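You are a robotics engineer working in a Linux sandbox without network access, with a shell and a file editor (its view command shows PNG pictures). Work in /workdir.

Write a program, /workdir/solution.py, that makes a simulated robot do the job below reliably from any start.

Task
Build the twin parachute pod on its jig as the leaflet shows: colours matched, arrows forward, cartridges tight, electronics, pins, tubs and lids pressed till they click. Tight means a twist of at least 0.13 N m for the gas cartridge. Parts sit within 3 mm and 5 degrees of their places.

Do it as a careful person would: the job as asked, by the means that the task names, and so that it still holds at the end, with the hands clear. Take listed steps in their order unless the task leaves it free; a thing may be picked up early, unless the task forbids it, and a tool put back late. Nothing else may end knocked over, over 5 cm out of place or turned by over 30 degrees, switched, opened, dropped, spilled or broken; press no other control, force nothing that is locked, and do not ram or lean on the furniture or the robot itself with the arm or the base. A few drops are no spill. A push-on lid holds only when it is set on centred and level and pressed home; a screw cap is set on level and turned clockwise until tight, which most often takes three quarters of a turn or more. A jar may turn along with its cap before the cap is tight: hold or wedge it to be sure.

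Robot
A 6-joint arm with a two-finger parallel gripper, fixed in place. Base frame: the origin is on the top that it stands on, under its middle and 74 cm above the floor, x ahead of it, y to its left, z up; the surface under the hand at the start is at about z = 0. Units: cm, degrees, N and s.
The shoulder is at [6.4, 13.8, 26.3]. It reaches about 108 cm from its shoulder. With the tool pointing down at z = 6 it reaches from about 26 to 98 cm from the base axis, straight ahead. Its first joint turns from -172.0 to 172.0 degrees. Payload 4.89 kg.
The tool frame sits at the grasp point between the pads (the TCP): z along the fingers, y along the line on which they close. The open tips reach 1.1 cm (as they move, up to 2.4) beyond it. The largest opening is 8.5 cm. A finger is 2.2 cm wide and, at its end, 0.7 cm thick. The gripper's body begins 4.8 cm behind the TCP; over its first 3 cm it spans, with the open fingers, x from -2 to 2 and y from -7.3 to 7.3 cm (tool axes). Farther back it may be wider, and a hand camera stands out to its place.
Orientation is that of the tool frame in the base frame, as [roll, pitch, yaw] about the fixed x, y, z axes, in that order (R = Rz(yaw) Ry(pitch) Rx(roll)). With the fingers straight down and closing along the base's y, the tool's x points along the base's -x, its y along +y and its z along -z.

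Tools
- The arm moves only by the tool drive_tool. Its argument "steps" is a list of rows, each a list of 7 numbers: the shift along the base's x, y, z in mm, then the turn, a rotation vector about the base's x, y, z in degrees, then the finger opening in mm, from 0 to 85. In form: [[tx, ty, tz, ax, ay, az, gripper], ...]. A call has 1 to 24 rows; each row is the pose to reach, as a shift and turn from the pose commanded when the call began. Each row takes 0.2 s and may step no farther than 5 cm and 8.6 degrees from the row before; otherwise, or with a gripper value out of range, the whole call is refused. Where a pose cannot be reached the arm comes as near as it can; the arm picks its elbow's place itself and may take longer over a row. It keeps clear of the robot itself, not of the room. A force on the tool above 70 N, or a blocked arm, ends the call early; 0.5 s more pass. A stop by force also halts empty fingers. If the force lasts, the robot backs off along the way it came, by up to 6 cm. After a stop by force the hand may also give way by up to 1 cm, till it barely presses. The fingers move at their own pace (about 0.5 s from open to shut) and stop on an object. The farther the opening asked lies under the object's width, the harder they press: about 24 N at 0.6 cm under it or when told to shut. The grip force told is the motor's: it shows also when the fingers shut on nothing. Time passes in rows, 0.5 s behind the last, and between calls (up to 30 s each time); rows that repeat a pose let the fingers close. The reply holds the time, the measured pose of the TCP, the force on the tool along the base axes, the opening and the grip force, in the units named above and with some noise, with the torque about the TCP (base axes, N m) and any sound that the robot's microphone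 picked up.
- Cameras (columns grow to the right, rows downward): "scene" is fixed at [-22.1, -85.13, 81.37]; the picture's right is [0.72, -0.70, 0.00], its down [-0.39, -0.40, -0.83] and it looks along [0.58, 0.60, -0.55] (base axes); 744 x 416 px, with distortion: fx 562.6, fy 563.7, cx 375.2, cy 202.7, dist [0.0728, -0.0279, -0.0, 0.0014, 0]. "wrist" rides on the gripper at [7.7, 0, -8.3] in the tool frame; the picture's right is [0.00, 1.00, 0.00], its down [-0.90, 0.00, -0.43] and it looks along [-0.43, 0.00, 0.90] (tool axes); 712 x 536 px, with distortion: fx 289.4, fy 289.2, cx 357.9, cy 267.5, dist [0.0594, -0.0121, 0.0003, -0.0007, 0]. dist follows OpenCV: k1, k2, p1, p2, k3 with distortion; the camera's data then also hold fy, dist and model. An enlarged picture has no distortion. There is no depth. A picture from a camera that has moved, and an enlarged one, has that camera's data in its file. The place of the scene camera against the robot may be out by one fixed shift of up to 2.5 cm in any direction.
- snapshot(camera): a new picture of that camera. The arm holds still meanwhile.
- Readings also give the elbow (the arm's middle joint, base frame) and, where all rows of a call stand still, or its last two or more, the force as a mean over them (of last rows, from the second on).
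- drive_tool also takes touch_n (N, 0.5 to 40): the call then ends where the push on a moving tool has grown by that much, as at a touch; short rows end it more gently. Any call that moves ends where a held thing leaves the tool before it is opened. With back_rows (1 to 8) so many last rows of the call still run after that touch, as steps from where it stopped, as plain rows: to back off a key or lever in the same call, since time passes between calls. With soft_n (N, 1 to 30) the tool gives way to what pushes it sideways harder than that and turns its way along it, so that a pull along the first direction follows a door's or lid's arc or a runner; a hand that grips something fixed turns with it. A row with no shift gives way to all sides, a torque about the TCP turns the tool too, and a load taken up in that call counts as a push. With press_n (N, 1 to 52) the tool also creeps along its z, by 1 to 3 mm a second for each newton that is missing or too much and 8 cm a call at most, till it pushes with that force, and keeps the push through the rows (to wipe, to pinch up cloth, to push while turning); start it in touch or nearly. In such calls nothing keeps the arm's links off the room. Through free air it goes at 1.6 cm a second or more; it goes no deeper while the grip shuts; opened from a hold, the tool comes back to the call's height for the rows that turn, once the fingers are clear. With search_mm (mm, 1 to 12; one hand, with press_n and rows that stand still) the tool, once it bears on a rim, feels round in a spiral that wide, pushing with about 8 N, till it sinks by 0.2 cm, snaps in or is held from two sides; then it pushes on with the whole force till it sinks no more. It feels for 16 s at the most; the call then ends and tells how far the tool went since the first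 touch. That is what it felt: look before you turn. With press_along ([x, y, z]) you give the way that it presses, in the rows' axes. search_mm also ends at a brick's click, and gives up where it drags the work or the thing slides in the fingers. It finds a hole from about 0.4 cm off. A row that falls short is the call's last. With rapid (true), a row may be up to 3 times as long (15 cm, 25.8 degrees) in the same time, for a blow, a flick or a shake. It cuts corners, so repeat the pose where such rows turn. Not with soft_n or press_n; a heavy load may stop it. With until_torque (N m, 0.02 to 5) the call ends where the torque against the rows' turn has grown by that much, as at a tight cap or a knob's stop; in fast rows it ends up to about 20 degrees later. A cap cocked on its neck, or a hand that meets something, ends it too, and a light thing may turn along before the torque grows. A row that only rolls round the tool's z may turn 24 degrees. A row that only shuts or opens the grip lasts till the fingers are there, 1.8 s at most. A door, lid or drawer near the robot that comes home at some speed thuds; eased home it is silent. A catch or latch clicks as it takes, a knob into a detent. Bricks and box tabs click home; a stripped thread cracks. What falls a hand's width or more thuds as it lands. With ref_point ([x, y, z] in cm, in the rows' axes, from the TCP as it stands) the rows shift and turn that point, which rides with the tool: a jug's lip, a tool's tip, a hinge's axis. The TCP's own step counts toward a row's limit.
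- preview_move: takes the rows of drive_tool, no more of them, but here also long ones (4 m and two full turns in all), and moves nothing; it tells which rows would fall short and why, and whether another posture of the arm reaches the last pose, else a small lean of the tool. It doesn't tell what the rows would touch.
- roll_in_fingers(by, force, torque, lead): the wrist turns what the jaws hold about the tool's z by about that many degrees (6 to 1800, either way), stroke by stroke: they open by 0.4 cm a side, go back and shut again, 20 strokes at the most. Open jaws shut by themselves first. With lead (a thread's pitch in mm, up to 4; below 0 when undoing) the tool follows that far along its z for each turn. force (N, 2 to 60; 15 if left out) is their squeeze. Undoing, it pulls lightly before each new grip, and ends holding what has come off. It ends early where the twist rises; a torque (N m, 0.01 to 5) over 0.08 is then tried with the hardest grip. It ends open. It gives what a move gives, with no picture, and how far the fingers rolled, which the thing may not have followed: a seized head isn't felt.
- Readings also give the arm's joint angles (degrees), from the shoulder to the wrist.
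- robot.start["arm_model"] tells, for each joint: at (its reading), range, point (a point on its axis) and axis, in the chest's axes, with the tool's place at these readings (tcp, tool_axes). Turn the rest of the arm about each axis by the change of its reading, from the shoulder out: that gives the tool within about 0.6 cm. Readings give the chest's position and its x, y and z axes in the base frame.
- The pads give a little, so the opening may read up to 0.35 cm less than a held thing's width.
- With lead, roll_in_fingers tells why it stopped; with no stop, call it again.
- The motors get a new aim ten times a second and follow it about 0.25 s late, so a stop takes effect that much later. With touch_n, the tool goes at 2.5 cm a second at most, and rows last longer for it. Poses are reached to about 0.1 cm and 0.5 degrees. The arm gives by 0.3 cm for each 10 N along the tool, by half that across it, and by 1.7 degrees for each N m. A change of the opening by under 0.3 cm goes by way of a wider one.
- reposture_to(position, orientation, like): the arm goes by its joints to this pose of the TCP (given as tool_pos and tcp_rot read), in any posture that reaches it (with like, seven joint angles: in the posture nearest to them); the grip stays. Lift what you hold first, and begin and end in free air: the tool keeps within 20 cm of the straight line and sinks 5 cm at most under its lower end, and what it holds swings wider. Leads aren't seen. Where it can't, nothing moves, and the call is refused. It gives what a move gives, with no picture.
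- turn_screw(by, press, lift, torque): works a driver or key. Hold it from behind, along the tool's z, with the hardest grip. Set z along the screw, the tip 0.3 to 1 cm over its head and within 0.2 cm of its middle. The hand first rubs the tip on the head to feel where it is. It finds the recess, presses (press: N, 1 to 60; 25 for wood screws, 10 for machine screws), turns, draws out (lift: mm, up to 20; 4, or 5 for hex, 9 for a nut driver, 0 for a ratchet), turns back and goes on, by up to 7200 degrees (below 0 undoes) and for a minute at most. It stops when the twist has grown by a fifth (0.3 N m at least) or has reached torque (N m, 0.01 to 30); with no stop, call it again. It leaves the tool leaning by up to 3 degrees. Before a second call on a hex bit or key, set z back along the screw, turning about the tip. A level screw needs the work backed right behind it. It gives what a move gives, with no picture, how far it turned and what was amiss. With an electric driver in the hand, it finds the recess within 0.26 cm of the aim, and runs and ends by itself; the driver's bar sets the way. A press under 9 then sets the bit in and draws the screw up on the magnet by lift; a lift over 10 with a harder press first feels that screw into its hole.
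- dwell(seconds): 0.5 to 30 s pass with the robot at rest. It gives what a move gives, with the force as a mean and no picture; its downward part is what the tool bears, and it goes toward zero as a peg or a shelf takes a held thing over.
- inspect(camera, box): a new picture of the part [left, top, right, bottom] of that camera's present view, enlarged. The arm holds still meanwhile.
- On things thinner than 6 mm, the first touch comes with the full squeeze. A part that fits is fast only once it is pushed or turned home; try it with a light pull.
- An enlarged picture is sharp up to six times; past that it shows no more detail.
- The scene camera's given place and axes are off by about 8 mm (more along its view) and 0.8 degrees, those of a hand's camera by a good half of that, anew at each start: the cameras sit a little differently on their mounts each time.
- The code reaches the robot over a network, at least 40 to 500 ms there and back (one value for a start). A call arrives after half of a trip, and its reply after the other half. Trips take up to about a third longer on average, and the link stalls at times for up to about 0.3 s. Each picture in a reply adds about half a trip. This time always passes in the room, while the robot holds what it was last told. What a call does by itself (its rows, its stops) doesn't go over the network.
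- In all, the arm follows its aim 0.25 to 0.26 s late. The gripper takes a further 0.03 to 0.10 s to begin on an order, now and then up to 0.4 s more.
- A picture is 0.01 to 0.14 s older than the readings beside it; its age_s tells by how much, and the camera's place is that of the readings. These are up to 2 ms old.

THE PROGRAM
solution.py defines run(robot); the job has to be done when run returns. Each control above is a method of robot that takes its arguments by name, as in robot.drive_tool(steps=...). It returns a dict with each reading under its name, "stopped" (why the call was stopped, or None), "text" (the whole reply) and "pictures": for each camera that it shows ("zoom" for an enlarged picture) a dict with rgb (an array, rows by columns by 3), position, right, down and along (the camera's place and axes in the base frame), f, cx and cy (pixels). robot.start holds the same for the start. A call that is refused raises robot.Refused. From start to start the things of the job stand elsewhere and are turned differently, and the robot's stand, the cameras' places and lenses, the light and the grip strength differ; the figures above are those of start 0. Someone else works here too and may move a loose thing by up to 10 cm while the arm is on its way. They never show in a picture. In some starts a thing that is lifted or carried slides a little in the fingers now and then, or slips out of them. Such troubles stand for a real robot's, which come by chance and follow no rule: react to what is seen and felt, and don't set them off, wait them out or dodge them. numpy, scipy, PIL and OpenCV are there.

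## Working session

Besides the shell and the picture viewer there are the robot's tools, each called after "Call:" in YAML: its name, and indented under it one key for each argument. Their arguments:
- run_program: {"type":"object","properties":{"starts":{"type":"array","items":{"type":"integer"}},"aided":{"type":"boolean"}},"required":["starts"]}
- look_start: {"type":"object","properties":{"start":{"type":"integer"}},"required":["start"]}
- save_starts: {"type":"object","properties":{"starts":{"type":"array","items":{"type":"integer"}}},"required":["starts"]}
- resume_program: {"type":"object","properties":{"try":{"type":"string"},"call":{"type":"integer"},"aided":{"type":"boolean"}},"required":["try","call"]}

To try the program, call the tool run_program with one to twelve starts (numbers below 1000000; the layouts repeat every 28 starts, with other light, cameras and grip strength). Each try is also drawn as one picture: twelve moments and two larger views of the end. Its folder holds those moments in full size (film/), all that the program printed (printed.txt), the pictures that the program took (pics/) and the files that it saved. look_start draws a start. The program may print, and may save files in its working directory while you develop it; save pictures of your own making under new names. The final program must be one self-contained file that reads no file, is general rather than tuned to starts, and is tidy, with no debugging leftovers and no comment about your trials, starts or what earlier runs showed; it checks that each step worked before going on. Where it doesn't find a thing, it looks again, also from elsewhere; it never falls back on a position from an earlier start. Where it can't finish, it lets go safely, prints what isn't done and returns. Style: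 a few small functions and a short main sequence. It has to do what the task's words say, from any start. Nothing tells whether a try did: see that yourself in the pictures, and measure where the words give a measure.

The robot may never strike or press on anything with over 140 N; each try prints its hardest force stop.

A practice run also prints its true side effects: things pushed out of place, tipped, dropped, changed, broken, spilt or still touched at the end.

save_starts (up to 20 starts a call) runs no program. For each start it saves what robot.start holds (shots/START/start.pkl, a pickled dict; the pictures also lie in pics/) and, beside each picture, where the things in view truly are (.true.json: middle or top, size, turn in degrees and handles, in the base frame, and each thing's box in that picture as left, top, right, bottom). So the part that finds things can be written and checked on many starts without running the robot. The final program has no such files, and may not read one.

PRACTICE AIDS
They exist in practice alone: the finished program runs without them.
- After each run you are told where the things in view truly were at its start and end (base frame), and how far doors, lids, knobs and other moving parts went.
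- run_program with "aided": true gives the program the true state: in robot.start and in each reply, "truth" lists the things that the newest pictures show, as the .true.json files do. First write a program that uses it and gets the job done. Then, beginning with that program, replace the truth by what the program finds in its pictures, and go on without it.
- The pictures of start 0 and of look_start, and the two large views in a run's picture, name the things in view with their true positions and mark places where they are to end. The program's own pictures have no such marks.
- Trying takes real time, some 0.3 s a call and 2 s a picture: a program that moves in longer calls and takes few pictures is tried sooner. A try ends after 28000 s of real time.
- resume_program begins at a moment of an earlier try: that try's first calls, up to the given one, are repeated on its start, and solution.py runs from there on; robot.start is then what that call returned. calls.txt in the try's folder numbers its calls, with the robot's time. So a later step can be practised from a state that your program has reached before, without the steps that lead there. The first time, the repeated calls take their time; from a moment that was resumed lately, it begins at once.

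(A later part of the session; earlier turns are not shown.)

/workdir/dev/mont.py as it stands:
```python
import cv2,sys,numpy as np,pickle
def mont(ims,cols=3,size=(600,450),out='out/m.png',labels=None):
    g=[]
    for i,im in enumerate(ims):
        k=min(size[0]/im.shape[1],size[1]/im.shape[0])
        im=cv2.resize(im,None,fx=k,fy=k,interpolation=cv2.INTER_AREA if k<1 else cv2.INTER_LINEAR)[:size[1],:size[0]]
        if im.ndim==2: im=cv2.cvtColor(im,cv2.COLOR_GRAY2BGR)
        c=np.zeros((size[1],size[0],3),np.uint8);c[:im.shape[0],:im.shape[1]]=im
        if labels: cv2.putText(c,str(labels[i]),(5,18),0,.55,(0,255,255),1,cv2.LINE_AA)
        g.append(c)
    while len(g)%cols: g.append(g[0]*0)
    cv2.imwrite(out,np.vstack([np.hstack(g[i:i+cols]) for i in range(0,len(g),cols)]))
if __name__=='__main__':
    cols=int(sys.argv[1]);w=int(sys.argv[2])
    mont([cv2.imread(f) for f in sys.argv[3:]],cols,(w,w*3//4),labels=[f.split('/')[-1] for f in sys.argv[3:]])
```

```bash
cd /workdir; ls; ls dev runs out; cat dev/base.py; cat dev/ba.py
```

```text
dev
out
pics
runs
shots
solution.py
start0
dev:
ba.py
base.py
exp1.py
exp2.py
mont.py
ortho.py
survey.py
t1.py
t2.py
t3.py
t4.py
t5.py

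out:
X.pkl
a.png
b.png
jigs.pkl
leaf.png
m.png
scenes0.png
scenes1.png
scenes2.png
scenes3.png
scenes4.png
survey.txt

runs:
002_start1
004_start0
005_start10
006_start10
007_start10
008_start10
009_start10
010_start10
011_start10
012_start10
import numpy as np, cv2, pickle
from scipy.spatial.transform import Rotation as Rot
np.set_printoptions(precision=2,suppress=True,linewidth=200)
def down(yaw, tilt=0.0):
    return (Rot.from_euler('z', yaw, degrees=True) * Rot.from_euler('y', tilt, degrees=True)).as_matrix() @ np.diag([-1., 1, -1])
def tip(w): return 2.4+np.sqrt(32.66-(w/2-.59)**2)-5.71
def brief(r):
    return ' ; '.join(l for l in r['text'].split('\n') if not l.startswith(('chest','elbow','joint'))).replace('wrist_force','F').replace('gripper_width','w').replace('grasp_force','gf').replace('tool_pos','p').replace('tcp_rot','r')
LOG=open('log.txt','w',buffering=1)
import builtins
def print(*a): builtins.print(*a,file=LOG)
class Arm:
    def __init__(s, robot):
        s.r = robot; s.take(robot.start); s.g=85.; s.out=[]
    def take(s,r,show=None):
        s.last=r
        s.p = np.array(r['tool_pos'], float)
        s.R = Rot.from_euler('xyz', r['tcp_rot'], degrees=True).as_matrix()
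        if show or r['stopped'] or 'short' in r['text'] or 'sound' in r['text']: print('>',show,'|',brief(r).replace("the force on the tool changed by as much as was asked; the commanded pose now lies on the row's line, as far along as the tool got",'touch'))
        return r
    def go(s, p=None, R=None, g=None, v=4.5, w=8., hold=0, show=None, **kw):
        p = s.p if p is None else np.array(p, float); R = s.R if R is None else R; s.g = s.g if g is None else g
        d = p - s.p
        rv = Rot.from_matrix(R @ s.R.T).as_rotvec(degrees=True)
        if np.linalg.norm(rv)<.5: rv=rv*0
        n = int(min(24-hold,max(1, np.ceil(np.linalg.norm(d) / v), np.ceil(np.linalg.norm(rv) / w))))
        rows=[[*map(float, d * 10 * k / n), *map(float, rv * k / n), float(s.g)] for k in range(1, n + 1)]
        rows += [rows[-1]] * hold
        return s.take(s.r.drive_tool(steps=rows, **kw),show)
    def fine(s,p,R,n=2,show=False,**kw):
        for i in range(n):
            s.go(p,R,hold=2,**kw)
            if show: print('  err',s.p-p,Rot.from_matrix(s.R @ R.T).as_rotvec(degrees=True))
    def dz(s,d,**kw): return s.go(s.p+[0,0,d],**kw)
    def look_at(s, target, dist, yaw, tilt=0.):
        R = down(yaw, tilt)
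        cam = np.array(target, float) - R @ np.array([-0.4305, 0, 0.9026]) * dist
        return s.go(cam - R @ np.array([7.7, 0, -8.3]), R,hold=3)
    def zoom(s, half=100, c=(358, 267),name=''):
        r=s.r.inspect(camera='wrist', box=[int(c[0] - half), int(c[1] - half * .75), int(c[0] + half), int(c[1] + half * .75)])
        s.out.append((name,r['pictures']['zoom'],s.last['tool_pos'],s.last['tcp_rot'],s.last['gripper_width']))
        for o in r.get('truth',[]):
            if name and name in o['name'] and 'box' in o: print('   truth',o['name'],o['centre'],o['yaw'],o['tilt'],o['foot_top_z'])
        pickle.dump(s.out,open('views.pkl','wb'))
        return r
import pickle,numpy as np,cv2,sys
sys.path.insert(0,'dev')
from mont import mont
from scipy.spatial.transform import Rotation as Rot
from scipy.optimize import least_squares
np.set_printoptions(precision=3,suppress=True,linewidth=200)
def pose(p=(0,0,0),rv=(0,0,0)):
    T=np.eye(4);T[:3,:3]=Rot.from_rotvec(rv,degrees=True).as_matrix();T[:3,3]=p;return T
def ap(T,P): return P@T[:3,:3].T+T[:3,3]
inv=np.linalg.inv
a=np.radians(25.5)
MOUNT=np.array([[0,-np.cos(a),-np.sin(a),7.7],[1,0,0,0],[0,-np.sin(a),np.cos(a),-8.3],[0,0,0,1]])
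def camT(p):
    T=np.eye(4);T[:3,:3]=Rot.from_matrix(np.c_[p['right'],p['down'],p['along']]).as_matrix();T[:3,3]=p['position'];return T
def toolT(tp,tr):
    T=np.eye(4);T[:3,:3]=Rot.from_euler('xyz',tr,degrees=True).as_matrix();T[:3,3]=tp;return T
def lathe(prof,at=(0,0),n=48):
    t=(np.arange(n)+.5)*2*np.pi/n;k=1/np.cos(np.pi/n) if n<12 else 1
    return np.vstack([np.c_[at[0]+r*k*np.cos(t),at[1]+r*k*np.sin(t),t*0+z] for r,z in prof])
def block(w,h,prof,corner,at=(0,0)):
    t=np.radians(np.concatenate([np.linspace(0,90,4)+90*k for k in range(4)]));s=np.repeat([[1,1],[-1,1],[-1,-1],[1,-1]],4,0)
    return np.vstack([np.c_[at+s*[w/2-corner,h/2-corner]+(corner-i)*np.c_[np.cos(t),np.sin(t)],t*0+z] for i,z in prof])
def bev(z0,z1,b): return [(b,z0),(.29*b,z0+.29*b),(0,z0+b),(0,z1-b),(.076*b,z1-.617*b),(.29*b,z1-.29*b),(.617*b,z1-.076*b),(b,z1)]
def cyl(r,z0,z1,b,at=(0,0),n=48): return lathe([(r-i,z) for i,z in bev(z0,z1,b)],at,n)
class Flat(np.ndarray): pass
def arrow(x,y0,y1,y2,w,W,z): return np.array([[x-w,y0,z],[x-w,y1,z],[x-W,y1,z],[x,y2,z],[x+W,y1,z],[x+w,y1,z],[x+w,y0,z]]).view(Flat)
def project(p,T,P,k=(0,0,0,0)):
    q=ap(inv(T),np.asarray(P));return np.c_[p['cx']+p['f']*((1+k[0]/100)*q[:,0]/q[:,2]+k[1]/289),p['cy']+p['f']*((1+k[0]/100+k[3]/100)*q[:,1]/q[:,2]+k[2]/289)]
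def samples(model,p,T,k,step=6):
    out=[];off=0;hulls=[]
    for S in model:
        uv=project(p,T,S,k)
        idx=np.arange(len(S)) if isinstance(S,Flat) else cv2.convexHull(uv.astype(np.float32),returnPoints=False)[:,0]
        hulls.append(uv[idx].astype(np.float32))
        j=np.roll(idx,-1);L=np.linalg.norm(uv[j]-uv[idx],axis=1)+1e-9;c=np.r_[0,np.cumsum(L)]
        st=min(step,c[-1]/24)
        s=np.arange(st/2,c[-1],st);e=np.searchsorted(c,s)-1;t=(s-c[e])/L[e]
        d=(uv[j]-uv[idx])[e]/L[e,None]
        out.append(np.c_[idx[e]+off,j[e]+off,t,uv[idx[e]]+d*(s-c[e])[:,None],d[:,1],-d[:,0],t*0+len(out)]);off+=len(S)
    m=np.zeros(p['rgb'].shape[:2],np.uint8)
    if 'mask' in p: m|=p['mask']
    res=[]
    for o,h in list(zip(out,hulls))[::-1]:
        o=o[(o[:,3]>8)&(o[:,3]<m.shape[1]-8)&(o[:,4]>8)&(o[:,4]<m.shape[0]-8)]
        res.append(o[m[o[:,4].astype(int),o[:,3].astype(int)]==0]);cv2.fillPoly(m,[h.round().astype(np.int32)],1);cv2.polylines(m,[h.round().astype(np.int32)],True,1,3)
    return np.vstack(res)
def edges(p,S,reach):
    if 'img' not in p: p['img']=cv2.GaussianBlur(p['rgb'].astype(np.float32),(0,0),.8)
    d=np.arange(-reach-1,reach+1.01,.5);q=(S[:,None,3:5]+d[None,:,None]*S[:,None,5:7]).astype(np.float32)
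    v=cv2.remap(p['img'],q[...,0],q[...,1],cv2.INTER_CUBIC)
    g=np.linalg.norm(v[:,2:]-v[:,:-2],axis=2);d=d[1:-1]
    pk=(g[:,1:-1]>=g[:,:-2])&(g[:,1:-1]>g[:,2:]);i=np.argmax(g[:,1:-1]*pk,1)+1;r=np.arange(len(S))
    a,b,c=g[r,i-1],g[r,i],g[r,i+1];o=d[i]+.25*(a-c)/(a-2*b+c-1e-6)
    ok=pk[r,i-1]&(b>3);S=S.copy();S[:,3:5]+=o[:,None]*S[:,5:7]
    return S[ok]
def solve(obs,models,X,free,reaches=(20,12,6,3,2,2),camf=None):
    """obs: list of (pic,name)"""
    def cam(p,X): return (camf(p) if camf else camT(p))@pose([X['m0'],X['m1'],X['m2']],[X['m3'],X['m4'],X['m5']])
    def ob(n,X): return pose([X[n+'x'],X[n+'y'],X[n+'z']],[X[n+'a'],X[n+'b'],0])@pose(rv=[0,0,X[n+'c']])
    K=lambda X:[X['k0'],X['k1'],X['k2'],X['k3']]
    for reach in reaches:
        SS=[edges(p,samples(models[n](X),p,inv(ob(n,X))@cam(p,X),K(X)),reach) for p,n in obs]
        def res(v,split=False):
            Y={**X,**dict(zip(free,v))};M={n:np.vstack(models[n](Y)) for n in {n for p,n in obs}};r=[]
            for (p,n),S in zip(obs,SS):
                P=M[n][S[:,0].astype(int)]*(1-S[:,2:3])+M[n][S[:,1].astype(int)]*S[:,2:3]
                r.append(((project(p,inv(ob(n,Y))@cam(p,Y),P,K(Y))-S[:,3:5])*S[:,5:7]).sum(1))
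            return r if split else np.concatenate(r+[(v-v0)*.5])
        v0=np.array([X[f] for f in free],float)
        s=least_squares(res,v0,loss='cauchy',f_scale=max(.3,reach/6),max_nfev=15);X.update(zip(free,s.x))
    R=res(s.x,True)
    print('median res',np.array([np.median(abs(r)) for r in R]),'all',np.median(abs(np.concatenate(R))).round(4))
    print(' '.join('%s=%.3f'%(f,X[f]) for f in free))
    ims=[]
    for (p,n),S,r in zip(obs,SS,R):
        im=(255*(p['rgb'][...,::-1]/255.)**.7).astype(np.uint8).copy()
        for s_,e in zip(S,r): cv2.circle(im,tuple((s_[3:5]+e*s_[5:7]).round().astype(int)),1,(0,255,0) if abs(e)<.7 else (0,0,255),-1)
        ims.append(im)
    return ims,SS,R
def plate(X):
    m=[block(22,13,[(0,0),(0,X['pt'])],X['pc'])]
    m+=[lathe([(X['hr'],X['pt'])],c) for c in [(-X['hx'],X['hy']),(X['hx'],X['hy']),(X['hx2'],X['hy2'])]]
    for s in(-1,1):
        m.append(lathe([(X['or'],X['pt']),(X['or'],X['oz']-X['oc']),(X['or']-X['oc'],X['oz'])],(s*X['ox'],X['oy']),8))
    for s in(-1,1):
        m.append(lathe([(X['ur'],X['uz'])],(s*X['ox'],X['oy'])))
        m.append(lathe([(X['sr'],X['sz'])],(s*X['sx'],X['sy'])))
        m.append(lathe([(X['sh'],X['sz'])],(s*X['sx'],X['sy'])))
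    return m
def jig(X):
    m=[block(X['bw'],X['bh'],bev(0,X['bz'],.08),.12,(0,X['by'])),arrow(0,X['a0'],X['a1'],X['a2'],X['aw'],X['aW'],X['az']),block(X['jw'],X['jh'],bev(.6,X['jz'],.1),.15)]
    m+=[cyl(X['gr'],X['jz'],X['gz'],.1,c) for c in [(-X['hx'],X['hy']),(X['hx'],X['hy']),(X['hx2'],X['hy2'])]]
    return m
X0=dict(pt=.25,pc=.7,hr=.23,hx=10.2,hy=5.6,hx2=4.5,hy2=-5.6,ox=6.5,oy=2.6,oz=1.05,oc=.2,ur=.28,uz=1.8,sr=.87,sz=2.1,sx=7,sy=-4.2,sh=.33,bw=24,bh=16.8,bz=.6,by=-.8,a0=-6.4,a1=-7.7,a2=-8.9,aw=.3,aW=.85,az=.6,jw=21.4,jh=12.4,jz=2.2,gr=.2,gz=3.0,**{'or':2.55})
X0.update({f'm{i}':0 for i in range(6)});X0.update({f'k{i}':0 for i in range(4)})
def setpose(X,n,v): X.update({n+k:x for k,x in zip('xyzabc',v)})
P6=lambda n,k='xyzabc':[n+c for c in k]
M6=[f'm{i}' for i in range(6)]
if __name__=='__main__':
    V=pickle.load(open('runs/006_start10/views.pkl','rb'))
    for v in V: v[1]['tool']=toolT(v[2],v[3])
    X=dict(X0);setpose(X,'plate',[26,26,1.8,0,0,0]);setpose(X,'jig',[55,31.5,0,0,0,0])
    models=dict(plate=plate,jig=jig)
    op=[(v[1],'plate') for v in V if v[0] in('plate',)];oj=[(v[1],'jig') for v in V if v[0] in('jig',)]
    solve(op,models,X,M6+P6('plate'))
    pd='pt pc hr hx hy hx2 hy2 ox oy oz or ur uz sr sz sx sy sh'.split()
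    solve(op,models,X,M6+P6('plate')+pd,(6,3,2))
    op+=[(v[1],'plate') for v in V if v[0]=='pl']
    solve(op,models,X,M6+P6('plate')+pd,(4,3,2))
    solve(oj,models,X,P6('jig','xyc')+'bw bh by jw jh jz'.split(),(10,6,4))
    jd='bw bh by a0 a1 a2 aw aW az jw jh jz gr gz'.split()
    oj+=[(V[10][1],'jig')]
    F=M6+P6('plate')+pd+P6('jig')+jd
    ims,SS,R=solve(op+oj,models,X,F,(5,3,2,2))
    pickle.dump(X,open('out/X.pkl','wb'))
    mont([ims[i] for i in(0,2,6,10,13,15)],3,(640,480),'out/a.png')
    print('with intrinsics');solve(op+oj,models,dict(X),F+['k0','k1','k2','k3'],(2,2))
    print('tool pose');solve(op+oj,models,dict(X),F,(5,3,2,2),camf=lambda p:p['tool']@MOUNT)
```

```bash
cd /workdir; cat out/survey.txt | head -120; cat dev/t5.py; cat dev/mont.py
```

```text
== 0 [61.01, 11.75, 26.02] [-180.0, 0.0, 180.0] cam [-22.1  -85.13  81.37] (416, 744, 3) 563 wrist (536, 712, 3) 289.4 [-7.75 -0.04  8.29] [ 0.4317 -0.0013 -0.902 ] [-0.01, 0.02, 26.29] radial radial
    blue lid [82.0, -19.4, 0.8] [6.0, 6.0, 1.6] 127.0 0 [0.0, 1.7] 
    blue packed parachute [95.5, -2.5, 1.9] [4.8, 4.8, 3.8] -146.0 0 [0.0, 3.8] 
    blue tub [78.1, 0.4, 4.2] [5.8, 5.8, 8.4] 109.0 0 [0.0, 8.4] 
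    carrier plate [34.2, -24.6, 2.8] [22.0, 13.0, 2.1] 81.0 9 [0.0, 5.6] 
    gas cartridge [60.3, -28.1, 1.2] [2.2, 2.2, 2.4] -142.0 0 [0.0, 2.4] 
    gas cartridge [74.5, -12.4, 1.2] [2.2, 2.2, 2.4] -110.0 0 [0.0, 2.4] 
    green trigger unit [55.9, 7.7, 1.0] [4.0, 3.0, 1.9] -8.0 0 [0.0, 1.9] 
    leaflet [45.6, 24.0, 13.3] [42.0, 19.3, 26.5] 1.0 0 [0.0, 26.5] 
    orange lid [48.6, -24.2, 0.8] [6.0, 6.0, 1.6] 127.0 0 [0.0, 1.7] 
    orange packed parachute [76.2, 14.4, 2.7] [4.8, 4.8, 5.4] -109.0 0 [0.0, 5.4] 
    orange tub [65.5, 5.2, 5.0] [5.8, 5.8, 10.0] 39.0 0 [0.0, 10.0] 
    red safety pin [22.3, -15.6, 2.3] [1.6, 1.6, 3.6] -5.0 0 [0.5, 4.1] 
    red safety pin [39.5, 5.6, 1.8] [1.6, 1.6, 3.6] 74.0 0 [0.0, 3.6] 
    white piston [91.3, -18.6, 1.4] [5.0, 5.0, 2.8] -86.0 0 [0.0, 2.8] 
    white piston [88.5, 11.5, 1.4] [5.0, 5.0, 2.8] -59.0 0 [0.0, 2.8] 
== 1 [39.26, 18.44, 27.65] [-180.0, 0.0, 180.0] cam [ 40.42 -47.68  53.63] (416, 744, 3) 255 wrist (536, 712, 3) 289.4 [-7.71  0.07  8.27] [ 4.311e-01  2.000e-04 -9.022e-01] [-0.02, -0.01, 26.31] radial radial
    blue lid [95.2, -23.0, 0.8] [6.0, 6.0, 1.6] -18.0 0 [0.0, 1.7] 
    blue tub [78.0, -37.2, 4.2] [5.8, 5.8, 8.4] 55.0 0 [0.0, 8.4] 
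    carrier plate [44.0, -18.7, 2.2] [22.0, 13.0, 2.1] -30.0 7 [0.0, 4.3] 
    gas cartridge [86.2, -31.0, 1.2] [2.2, 2.2, 2.4] -130.0 0 [0.0, 2.4] 
    gas cartridge [74.9, -7.9, 1.2] [2.2, 2.2, 2.4] -86.0 0 [0.0, 2.4] 
    green trigger unit [58.2, 8.4, 1.0] [4.0, 3.0, 1.9] -74.0 0 [0.0, 1.9] 
    leaflet [76.9, 12.0, 13.3] [42.0, 19.3, 26.5] -46.0 0 [0.0, 26.5] 
    mug [47.4, 43.1, 4.8] [11.6, 7.8, 9.5] 155.0 0 [0.0, 9.5] {'handles': [[42.5, 45.4, 5.6]]}
    orange lid [74.5, -50.3, 0.8] [6.0, 6.0, 1.6] 22.0 0 [0.0, 1.7] 
    orange packed parachute [67.0, -39.2, 2.7] [4.8, 4.8, 5.4] -150.0 0 [0.0, 5.4] 
    orange tub [91.1, -11.9, 5.0] [5.8, 5.8, 10.0] 53.0 0 [0.0, 10.0] 
    red safety pin [45.9, 18.0, 1.8] [1.6, 1.6, 3.6] 98.0 0 [0.0, 3.6] 
    red safety pin [73.0, -18.0, 2.4] [1.6, 1.6, 3.6] -71.0 0 [0.6, 4.2] 
    white piston [87.0, -49.2, 1.4] [5.0, 5.0, 2.8] 166.0 0 [0.0, 2.8] 
    white piston [76.2, -27.7, 1.4] [5.0, 5.0, 2.8] 153.0 0 [0.0, 2.8] 
    yellow backup battery [62.3, 2.8, 0.9] [5.0, 1.8, 1.7] -178.0 0 [0.0, 1.7] 
== 2 [39.15, -30.11, 26.61] [-180.0, 0.0, 180.0] cam [ 56.45 -65.4  104.44] (416, 744, 3) 373 wrist (536, 712, 3) 289.4 [-7.61 -0.09  8.27] [ 4.310e-01 -6.000e-04 -9.024e-01] [0.0, 0.01, 26.3] radial radial
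    blue lid [75.3, -37.5, 0.8] [6.0, 6.0, 1.6] 157.0 0 [0.0, 1.7] 
    blue packed parachute [93.3, -42.7, 1.9] [4.8, 4.8, 3.8] -15.0 0 [0.0, 3.8] 
    blue tub [88.3, -19.5, 4.2] [5.8, 5.8, 8.4] -40.0 0 [0.0, 8.4] 
    carrier plate [36.8, 0.0, 2.9] [22.0, 13.0, 2.1] -45.0 0 [1.8, 3.9] 
    gas cartridge [72.0, -8.5, 1.2] [2.2, 2.2, 2.4] -5.0 0 [0.0, 2.4] 
    gas cartridge [67.0, -45.8, 1.2] [2.2, 2.2, 2.4] -104.0 0 [0.0, 2.4] 
    green trigger unit [38.2, 17.3, 1.0] [4.0, 3.0, 1.9] 158.0 0 [0.0, 1.9] 
    orange lid [80.4, -24.0, 0.8] [6.0, 6.0, 1.6] -60.0 0 [0.0, 1.7] 
    orange packed parachute [90.0, -28.4, 2.7] [4.8, 4.8, 5.4] 34.0 0 [0.0, 5.4] 
    orange tub [92.1, -12.2, 5.0] [5.8, 5.8, 10.0] 139.0 0 [0.0, 10.0] 
    red safety pin [50.3, -11.5, 2.4] [1.6, 1.6, 3.6] 32.0 0 [0.6, 4.2] 
    red safety pin [69.0, -4.7, 1.8] [1.6, 1.6, 3.6] 163.0 0 [0.0, 3.6] 
    white piston [77.1, -49.1, 1.4] [5.0, 5.0, 2.8] -162.0 0 [0.0, 2.8] 
    white piston [91.5, -53.2, 1.4] [5.0, 5.0, 2.8] 63.0 0 [0.0, 2.8] 
    yellow backup battery [36.4, -29.1, 0.9] [5.0, 1.8, 1.7] -180.0 0 [0.0, 1.7] 
== 3 [-5.18, -56.56, 30.57] [-180.0, 0.0, -180.0] cam [   4.41 -113.89   77.31] (416, 744, 3) 420 wrist (536, 712, 3) 289.4 [-7.75  0.01  8.31] [ 4.299e-01  5.000e-04 -9.028e-01] [0.01, 0.02, 26.29] radial radial
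    blue lid [25.9, -76.8, 0.8] [6.0, 6.0, 1.6] 114.0 0 [0.0, 1.7] 
    blue packed parachute [10.6, -68.4, 1.9] [4.8, 4.8, 3.8] -161.0 0 [0.0, 3.8] 
    blue tub [45.6, -83.9, 4.2] [5.8, 5.8, 8.4] 85.0 0 [0.0, 8.4] 
    carrier plate [21.0, -26.0, 2.9] [22.0, 13.0, 2.1] -90.0 0 [1.8, 3.9] 
    gas cartridge [17.7, -41.8, 1.2] [2.2, 2.2, 2.4] -49.0 0 [0.0, 2.4] 
    gas cartridge [3.7, -78.7, 1.2] [2.2, 2.2, 2.4] -131.0 0 [0.0, 2.4] 
    green trigger unit [9.7, -41.1, 1.0] [4.0, 3.0, 1.9] -98.0 0 [0.0, 1.9] 
    orange lid [20.5, -90.8, 0.8] [6.0, 6.0, 1.6] 32.0 0 [0.0, 1.7] 
    orange packed parachute [13.3, -50.4, 2.7] [4.8, 4.8, 5.4] -172.0 0 [0.0, 5.4] 
    orange tub [42.6, -69.1, 5.0] [5.8, 5.8, 10.0] -137.0 0 [0.0, 10.0] 
    red safety pin [30.4, -18.3, 1.8] [1.6, 1.6, 3.6] -27.0 0 [0.0, 3.6] 
    red safety pin [33.6, -32.3, 1.8] [1.6, 1.6, 3.6] -46.0 0 [0.0, 3.6] 
    white piston [10.4, -77.1, 1.4] [5.0, 5.0, 2.8] 102.0 0 [0.0, 2.8] 
    white piston [37.1, -82.7, 1.4] [5.0, 5.0, 2.8] 119.0 0 [0.0, 2.8] 
    yellow backup battery [33.5, -39.6, 0.9] [5.0, 1.8, 1.7] 175.0 0 [0.0, 1.7] 
== 4 [46.53, -1.43, 31.93] [180.0, 0.0, -180.0] cam [ 39.37 -51.3  109.34] (416, 744, 3) 483 wrist (536, 712, 3) 289.4 [-7.76  0.07  8.29] [ 0.4295  0.0017 -0.9031] [0.01, 0.01, 26.31] radial radial
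    blue lid [49.1, -38.3, 0.8] [6.0, 6.0, 1.6] -171.0 0 [0.0, 1.7] 
    blue packed parachute [75.6, -25.7, 1.9] [4.8, 4.8, 3.8] -120.0 0 [0.0, 3.8] 
    blue tub [58.9, -50.3, 4.2] [5.8, 5.8, 8.4] 148.0 0 [0.0, 8.4] 
    carrier plate [38.0, -24.3, 2.5] [22.0, 13.0, 2.1] 67.0 8 [0.0, 5.0] 
    gas cartridge [65.7, -34.3, 1.2] [2.2, 2.2, 2.4] 139.0 0 [0.0, 2.4] 
    gas cartridge [67.6, -68.5, 1.2] [2.2, 2.2, 2.4] 73.0 0 [0.0, 2.4] 
    green trigger unit [44.0, -5.0, 1.0] [4.0, 3.0, 1.9] -60.0 0 [0.0, 1.9] 
    leaflet [70.1, 4.2, 13.3] [42.0, 19.3, 26.5] -45.0 0 [0.0, 26.5] 
    orange lid [87.3, -22.6, 0.8] [6.0, 6.0, 1.6] -46.0 0 [0.0, 1.7] 
    orange packed parachute [87.2, -57.6, 2.7] [4.8, 4.8, 5.4] 40.0 0 [0.0, 5.4] 
    orange tub [74.3, -48.4, 5.0] [5.8, 5.8, 10.0] 160.0 0 [0.0, 10.0] 
    red safety pin [67.3, -15.7, 1.8] [1.6, 1.6, 3.6] -101.0 0 [0.0, 3.6] 
    red safety pin [38.6, 3.1, 1.8] [1.6, 1.6, 3.6] -67.0 0 [0.0, 3.6] 
    white piston [86.2, -33.5, 1.4] [5.0, 5.0, 2.8] -100.0 0 [0.0, 2.8] 
    white piston [92.6, -40.1, 1.4] [5.0, 5.0, 2.8] -70.0 0 [0.0, 2.8] 
    yellow backup battery [41.9, 15.5, 0.9] [5.0, 1.8, 1.7] 140.0 0 [0.0, 1.7] 
== 5 [51.77, -36.46, 28.84] [180.0, 0.0, -180.0] cam [ -3.61 -99.6   91.85] (416, 744, 3) 338 wrist (536, 712, 3) 289.4 [-7.77  0.02  8.31] [ 4.323e-01  5.000e-04 -9.018e-01] [-0.0, -0.01, 26.31] radial radial
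    blue lid [12.2, -40.8, 0.8] [6.0, 6.0, 1.6] 151.0 0 [0.0, 1.7] 
    blue packed parachute [14.2, -70.3, 1.9] [4.8, 4.8, 3.8] 163.0 0 [0.0, 3.8] 
    blue tub [29.4, -62.5, 4.2] [5.8, 5.8, 8.4] 99.0 0 [0.0, 8.4] 
    carrier plate [33.6, -6.0, 2.4] [22.0, 13.0, 2.1] 14.0 9 [0.0, 4.8] 
    gas cartridge [38.6, -69.5, 1.2] [2.2, 2.2, 2.4] -175.0 0 [0.0, 2.4] 
    gas cartridge [46.8, -50.1, 1.2] [2.2, 2.2, 2.4] 151.0 0 [0.0, 2.4] 
    green trigger unit [35.3, -24.8, 1.0] [4.0, 3.0, 1.9] -65.0 0 [0.0, 1.9] 
    leaflet [60.3, -29.7, 13.3] [42.0, 19.3, 26.5] -91.0 0 [0.0, 26.5] 
    orange lid [34.8, -78.0, 0.8] [6.0, 6.0, 1.6] 103.0 0 [0.0, 1.7] 
    orange packed parachute [5.9, -75.8, 2.7] [4.8, 4.8, 5.4] -125.0 0 [0.0, 5.4] 
    orange tub [24.3, -70.4, 5.0] [5.8, 5.8, 10.0] 92.0 0 [0.0, 10.0] 
    red safety pin [45.0, -32.9, 1.8] [1.6, 1.6, 3.6] 61.0 0 [0.0, 3.6] 
    red safety pin [44.8, -53.0, 0.6] [1.6, 1.6, 3.6] 141.0 76 [-0.8, 2.0] 
    white piston [22.8, -81.0, 1.4] [5.0, 5.0, 2.8] -157.0 0 [0.0, 2.8] 
    white piston [22.5, -92.3, 1.4] [5.0, 5.0, 2.8] 54.0 0 [0.0, 2.8] 
    yellow backup battery [38.3, -12.2, 0.9] [5.0, 1.8, 1.7] -148.0 0 [0.0, 1.7] 
== 6 [-10.17, -76.95, 33.46] [180.0, 0.0, 180.0] cam [ -18.21 -107.69   83.75] (416, 744, 3) 371 wrist (536, 712, 3) 289.4 [-7.66 -0.06  8.29] [ 0.4313 -0.0014 -0.9022] [-0.0, 0.0, 26.29] radial radial
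    blue lid [12.5, -64.6, 0.8] [6.0, 6.0, 1.6] 110.0 0 [0.0, 1.7] 
    blue packed parachute [38.8, -79.8, 1.9] [4.8, 4.8, 3.8] 47.0 0 [0.0, 3.8] 
    blue tub [26.7, -99.0, 4.2] [5.8, 5.8, 8.4] -88.0 0 [0.0, 8.4] 
    carrier plate [12.4, -45.0, 1.1] [22.0, 13.0, 2.1] -81.0 0 [0.0, 2.1] 
    gas cartridge [26.4, -92.3, 1.2] [2.2, 2.2, 2.4] 15.0 0 [0.0, 2.4] 
    gas cartridge [47.0, -82.4, 1.2] [2.2, 2.2, 2.4] -158.0 0 [0.0, 2.4] 
    green trigger unit [45.1, -44.6, 1.0] [4.0, 3.0, 1.9] -84.0 0 [0.0, 1.9] 
    orange lid [2.1, -69.0, 0.8] [6.0, 6.0, 1.6] -132.0 0 [0.0, 1.7] 
    orange packed parachute [26.7, -78.5, 2.7] [4.8, 4.8, 5.4] 45.0 0 [0.0, 5.4] 
    orange tub [48.4, -74.2, 5.0] [5.8, 5.8, 10.0] -137.0 0 [0.0, 10.0] 
    red safety pin [43.1, -53.5, 1.8] [1.6, 1.6, 3.6] 63.0 0 [0.0, 3.6] 
    red safety pin [22.1, -27.6, 2.3] [1.6, 1.6, 3.6] -83.0 0 [0.5, 4.1] 
    white piston [9.0, -86.0, 1.4] [5.0, 5.0, 2.8] 43.0 0 [0.0, 2.8] 
    white piston [12.4, -95.9, 1.4] [5.0, 5.0, 2.8] -73.0 0 [0.0, 2.8] 
    yellow backup battery [36.0, -21.7, 0.9] [5.0, 1.8, 1.7] -163.0 0 [0.0, 1.7] 
== 7 [40.97, -45.64, 28.91] [180.0, 0.0, 180.0] cam [  -0.41 -114.47   90.62] (416, 744, 3) 427 wrist (536, 712, 3) 289.4 [-7.65  0.07  8.26] [ 4.300e-01 -5.000e-04 -9.028e-01] [0.0, 0.01, 26.31] radial radial
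    blue lid [10.3, -74.3, 0.8] [6.0, 6.0, 1.6] 110.0 0 [0.0, 1.7] 
    blue packed parachute [33.1, -86.5, 1.9] [4.8, 4.8, 3.8] 106.0 0 [0.0, 3.8] 
    blue tub [48.6, -81.0, 4.2] [5.8, 5.8, 8.4] 55.0 0 [0.0, 8.4] 
    carrier plate [26.0, -26.0, 2.9] [22.0, 13.0, 2.1] -90.0 0 [1.8, 3.9] 
import pickle,json,numpy as np,cv2,time
from mont import mont
np.set_printoptions(precision=1,suppress=True,linewidth=200)
def proj(p,P):
    q=(P-p['position'])@np.c_[p['right'],p['down'],p['along']];xy=q[...,:2]/np.maximum(q[...,2:],.1);r=np.minimum((xy**2).sum(-1,keepdims=True),3)
    k=p.get('dist',[0,0]);return xy*(1+k[0]*r+k[1]*r*r)*[p['f'],p.get('fy',p['f'])]+[p['cx'],p['cy']]
def rect(w,h,cy,z,n=8):
    t=np.linspace(-1,1,n+2)[1:-1];o=t*0+1
    return np.c_[np.r_[t,t,-o,o]*w,np.r_[-o,o,t,t]*h+cy,[z]*4*n]
res={}
I=[]
for s in range(28):
    d=pickle.load(open(f'shots/{s}/start.pkl','rb'));p=d['pictures']['scene']
    C=p['position']-p['along']*p['position'][2]/p['along'][2]
    im=cv2.GaussianBlur(p['rgb'].astype(np.float32),(0,0),.7)+4
    w=np.log((im[...,0]+im[...,1])/2/im[...,2])
    g=np.mgrid[-25:25,-25:25].reshape(2,-1).T;uv=proj(p,np.c_[g+C[:2],g[:,0]*0]).astype(int).clip(0,[743,415])
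    w0=np.median(w[uv[:,1],uv[:,0]]);st=np.clip((w0-w)/.2,0,1)
    steel=np.array([[x,y,.6] for x in np.linspace(-11,11,12) for y in(-7.5,-8.7)]+[[x,y,.6] for x in(-11.5,11.5) for y in np.linspace(-6,6,5)])
    other=np.vstack([rect(10,5.5,0,2),rect(13,9.5,-1,0)])
    best=(-9,)
    g=np.mgrid[-35:35:.5,-35:35:.5].reshape(2,-1).T+C[:2]
    for yaw in (-90,-45,0,45):
        c,n=np.cos(np.radians(yaw)),np.sin(np.radians(yaw));R=np.array([[c,-n,0],[n,c,0],[0,0,1]])
        f=lambda P:(lambda uv:st[uv[...,1],uv[...,0]].mean(1))(proj(p,np.c_[g,g[:,0]*0][:,None]+P@R.T).round().astype(int).clip(0,[743,415]))
        sc=f(steel)-f(other);i=sc.argmax()
        if sc[i]>best[0]: best=(sc[i],g[i],yaw,R)
    R=best[3][:2,:2];J=best[1];res[s]=(J,best[2])
    T=json.load(open(f'shots/{s}/pics/000_scene.true.json'))['things']
    P=np.array([o['centre'][:2] for o in T if o['name'] not in('leaflet','mug')]);Q=(P-J)@R
    lf=[((np.array(o['centre'][:2])-J)@R,o['yaw']-best[2]) for o in T if o['name']=='leaflet']
    print(s,round(best[0],2),J,best[2],'aim',(C[:2]-J)@R,'base',(np.array([6,0])-J)@R,'parts',Q.min(0),Q.max(0),'reach',np.hypot(P[:,0]-6,P[:,1]).min().round(),np.hypot(P[:,0]-6,P[:,1]).max().round(),*lf)
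pickle.dump(res,open('out/jigs.pkl','wb'))
import cv2,sys,numpy as np,pickle
def mont(ims,cols=3,size=(600,450),out='out/m.png',labels=None):
    g=[]
    for i,im in enumerate(ims):
        k=min(size[0]/im.shape[1],size[1]/im.shape[0])
        im=cv2.resize(im,None,fx=k,fy=k,interpolation=cv2.INTER_AREA if k<1 else cv2.INTER_LINEAR)[:size[1],:size[0]]
        if im.ndim==2: im=cv2.cvtColor(im,cv2.COLOR_GRAY2BGR)
        c=np.zeros((size[1],size[0],3),np.uint8);c[:im.shape[0],:im.shape[1]]=im
        if labels: cv2.putText(c,str(labels[i]),(5,18),0,.55,(0,255,255),1,cv2.LINE_AA)
        g.append(c)
    while len(g)%cols: g.append(g[0]*0)
    cv2.imwrite(out,np.vstack([np.hstack(g[i:i+cols]) for i in range(0,len(g),cols)]))
if __name__=='__main__':
    cols=int(sys.argv[1]);w=int(sys.argv[2])
    mont([cv2.imread(f) for f in sys.argv[3:]],cols,(w,w*3//4),labels=[f.split('/')[-1] for f in sys.argv[3:]])
```

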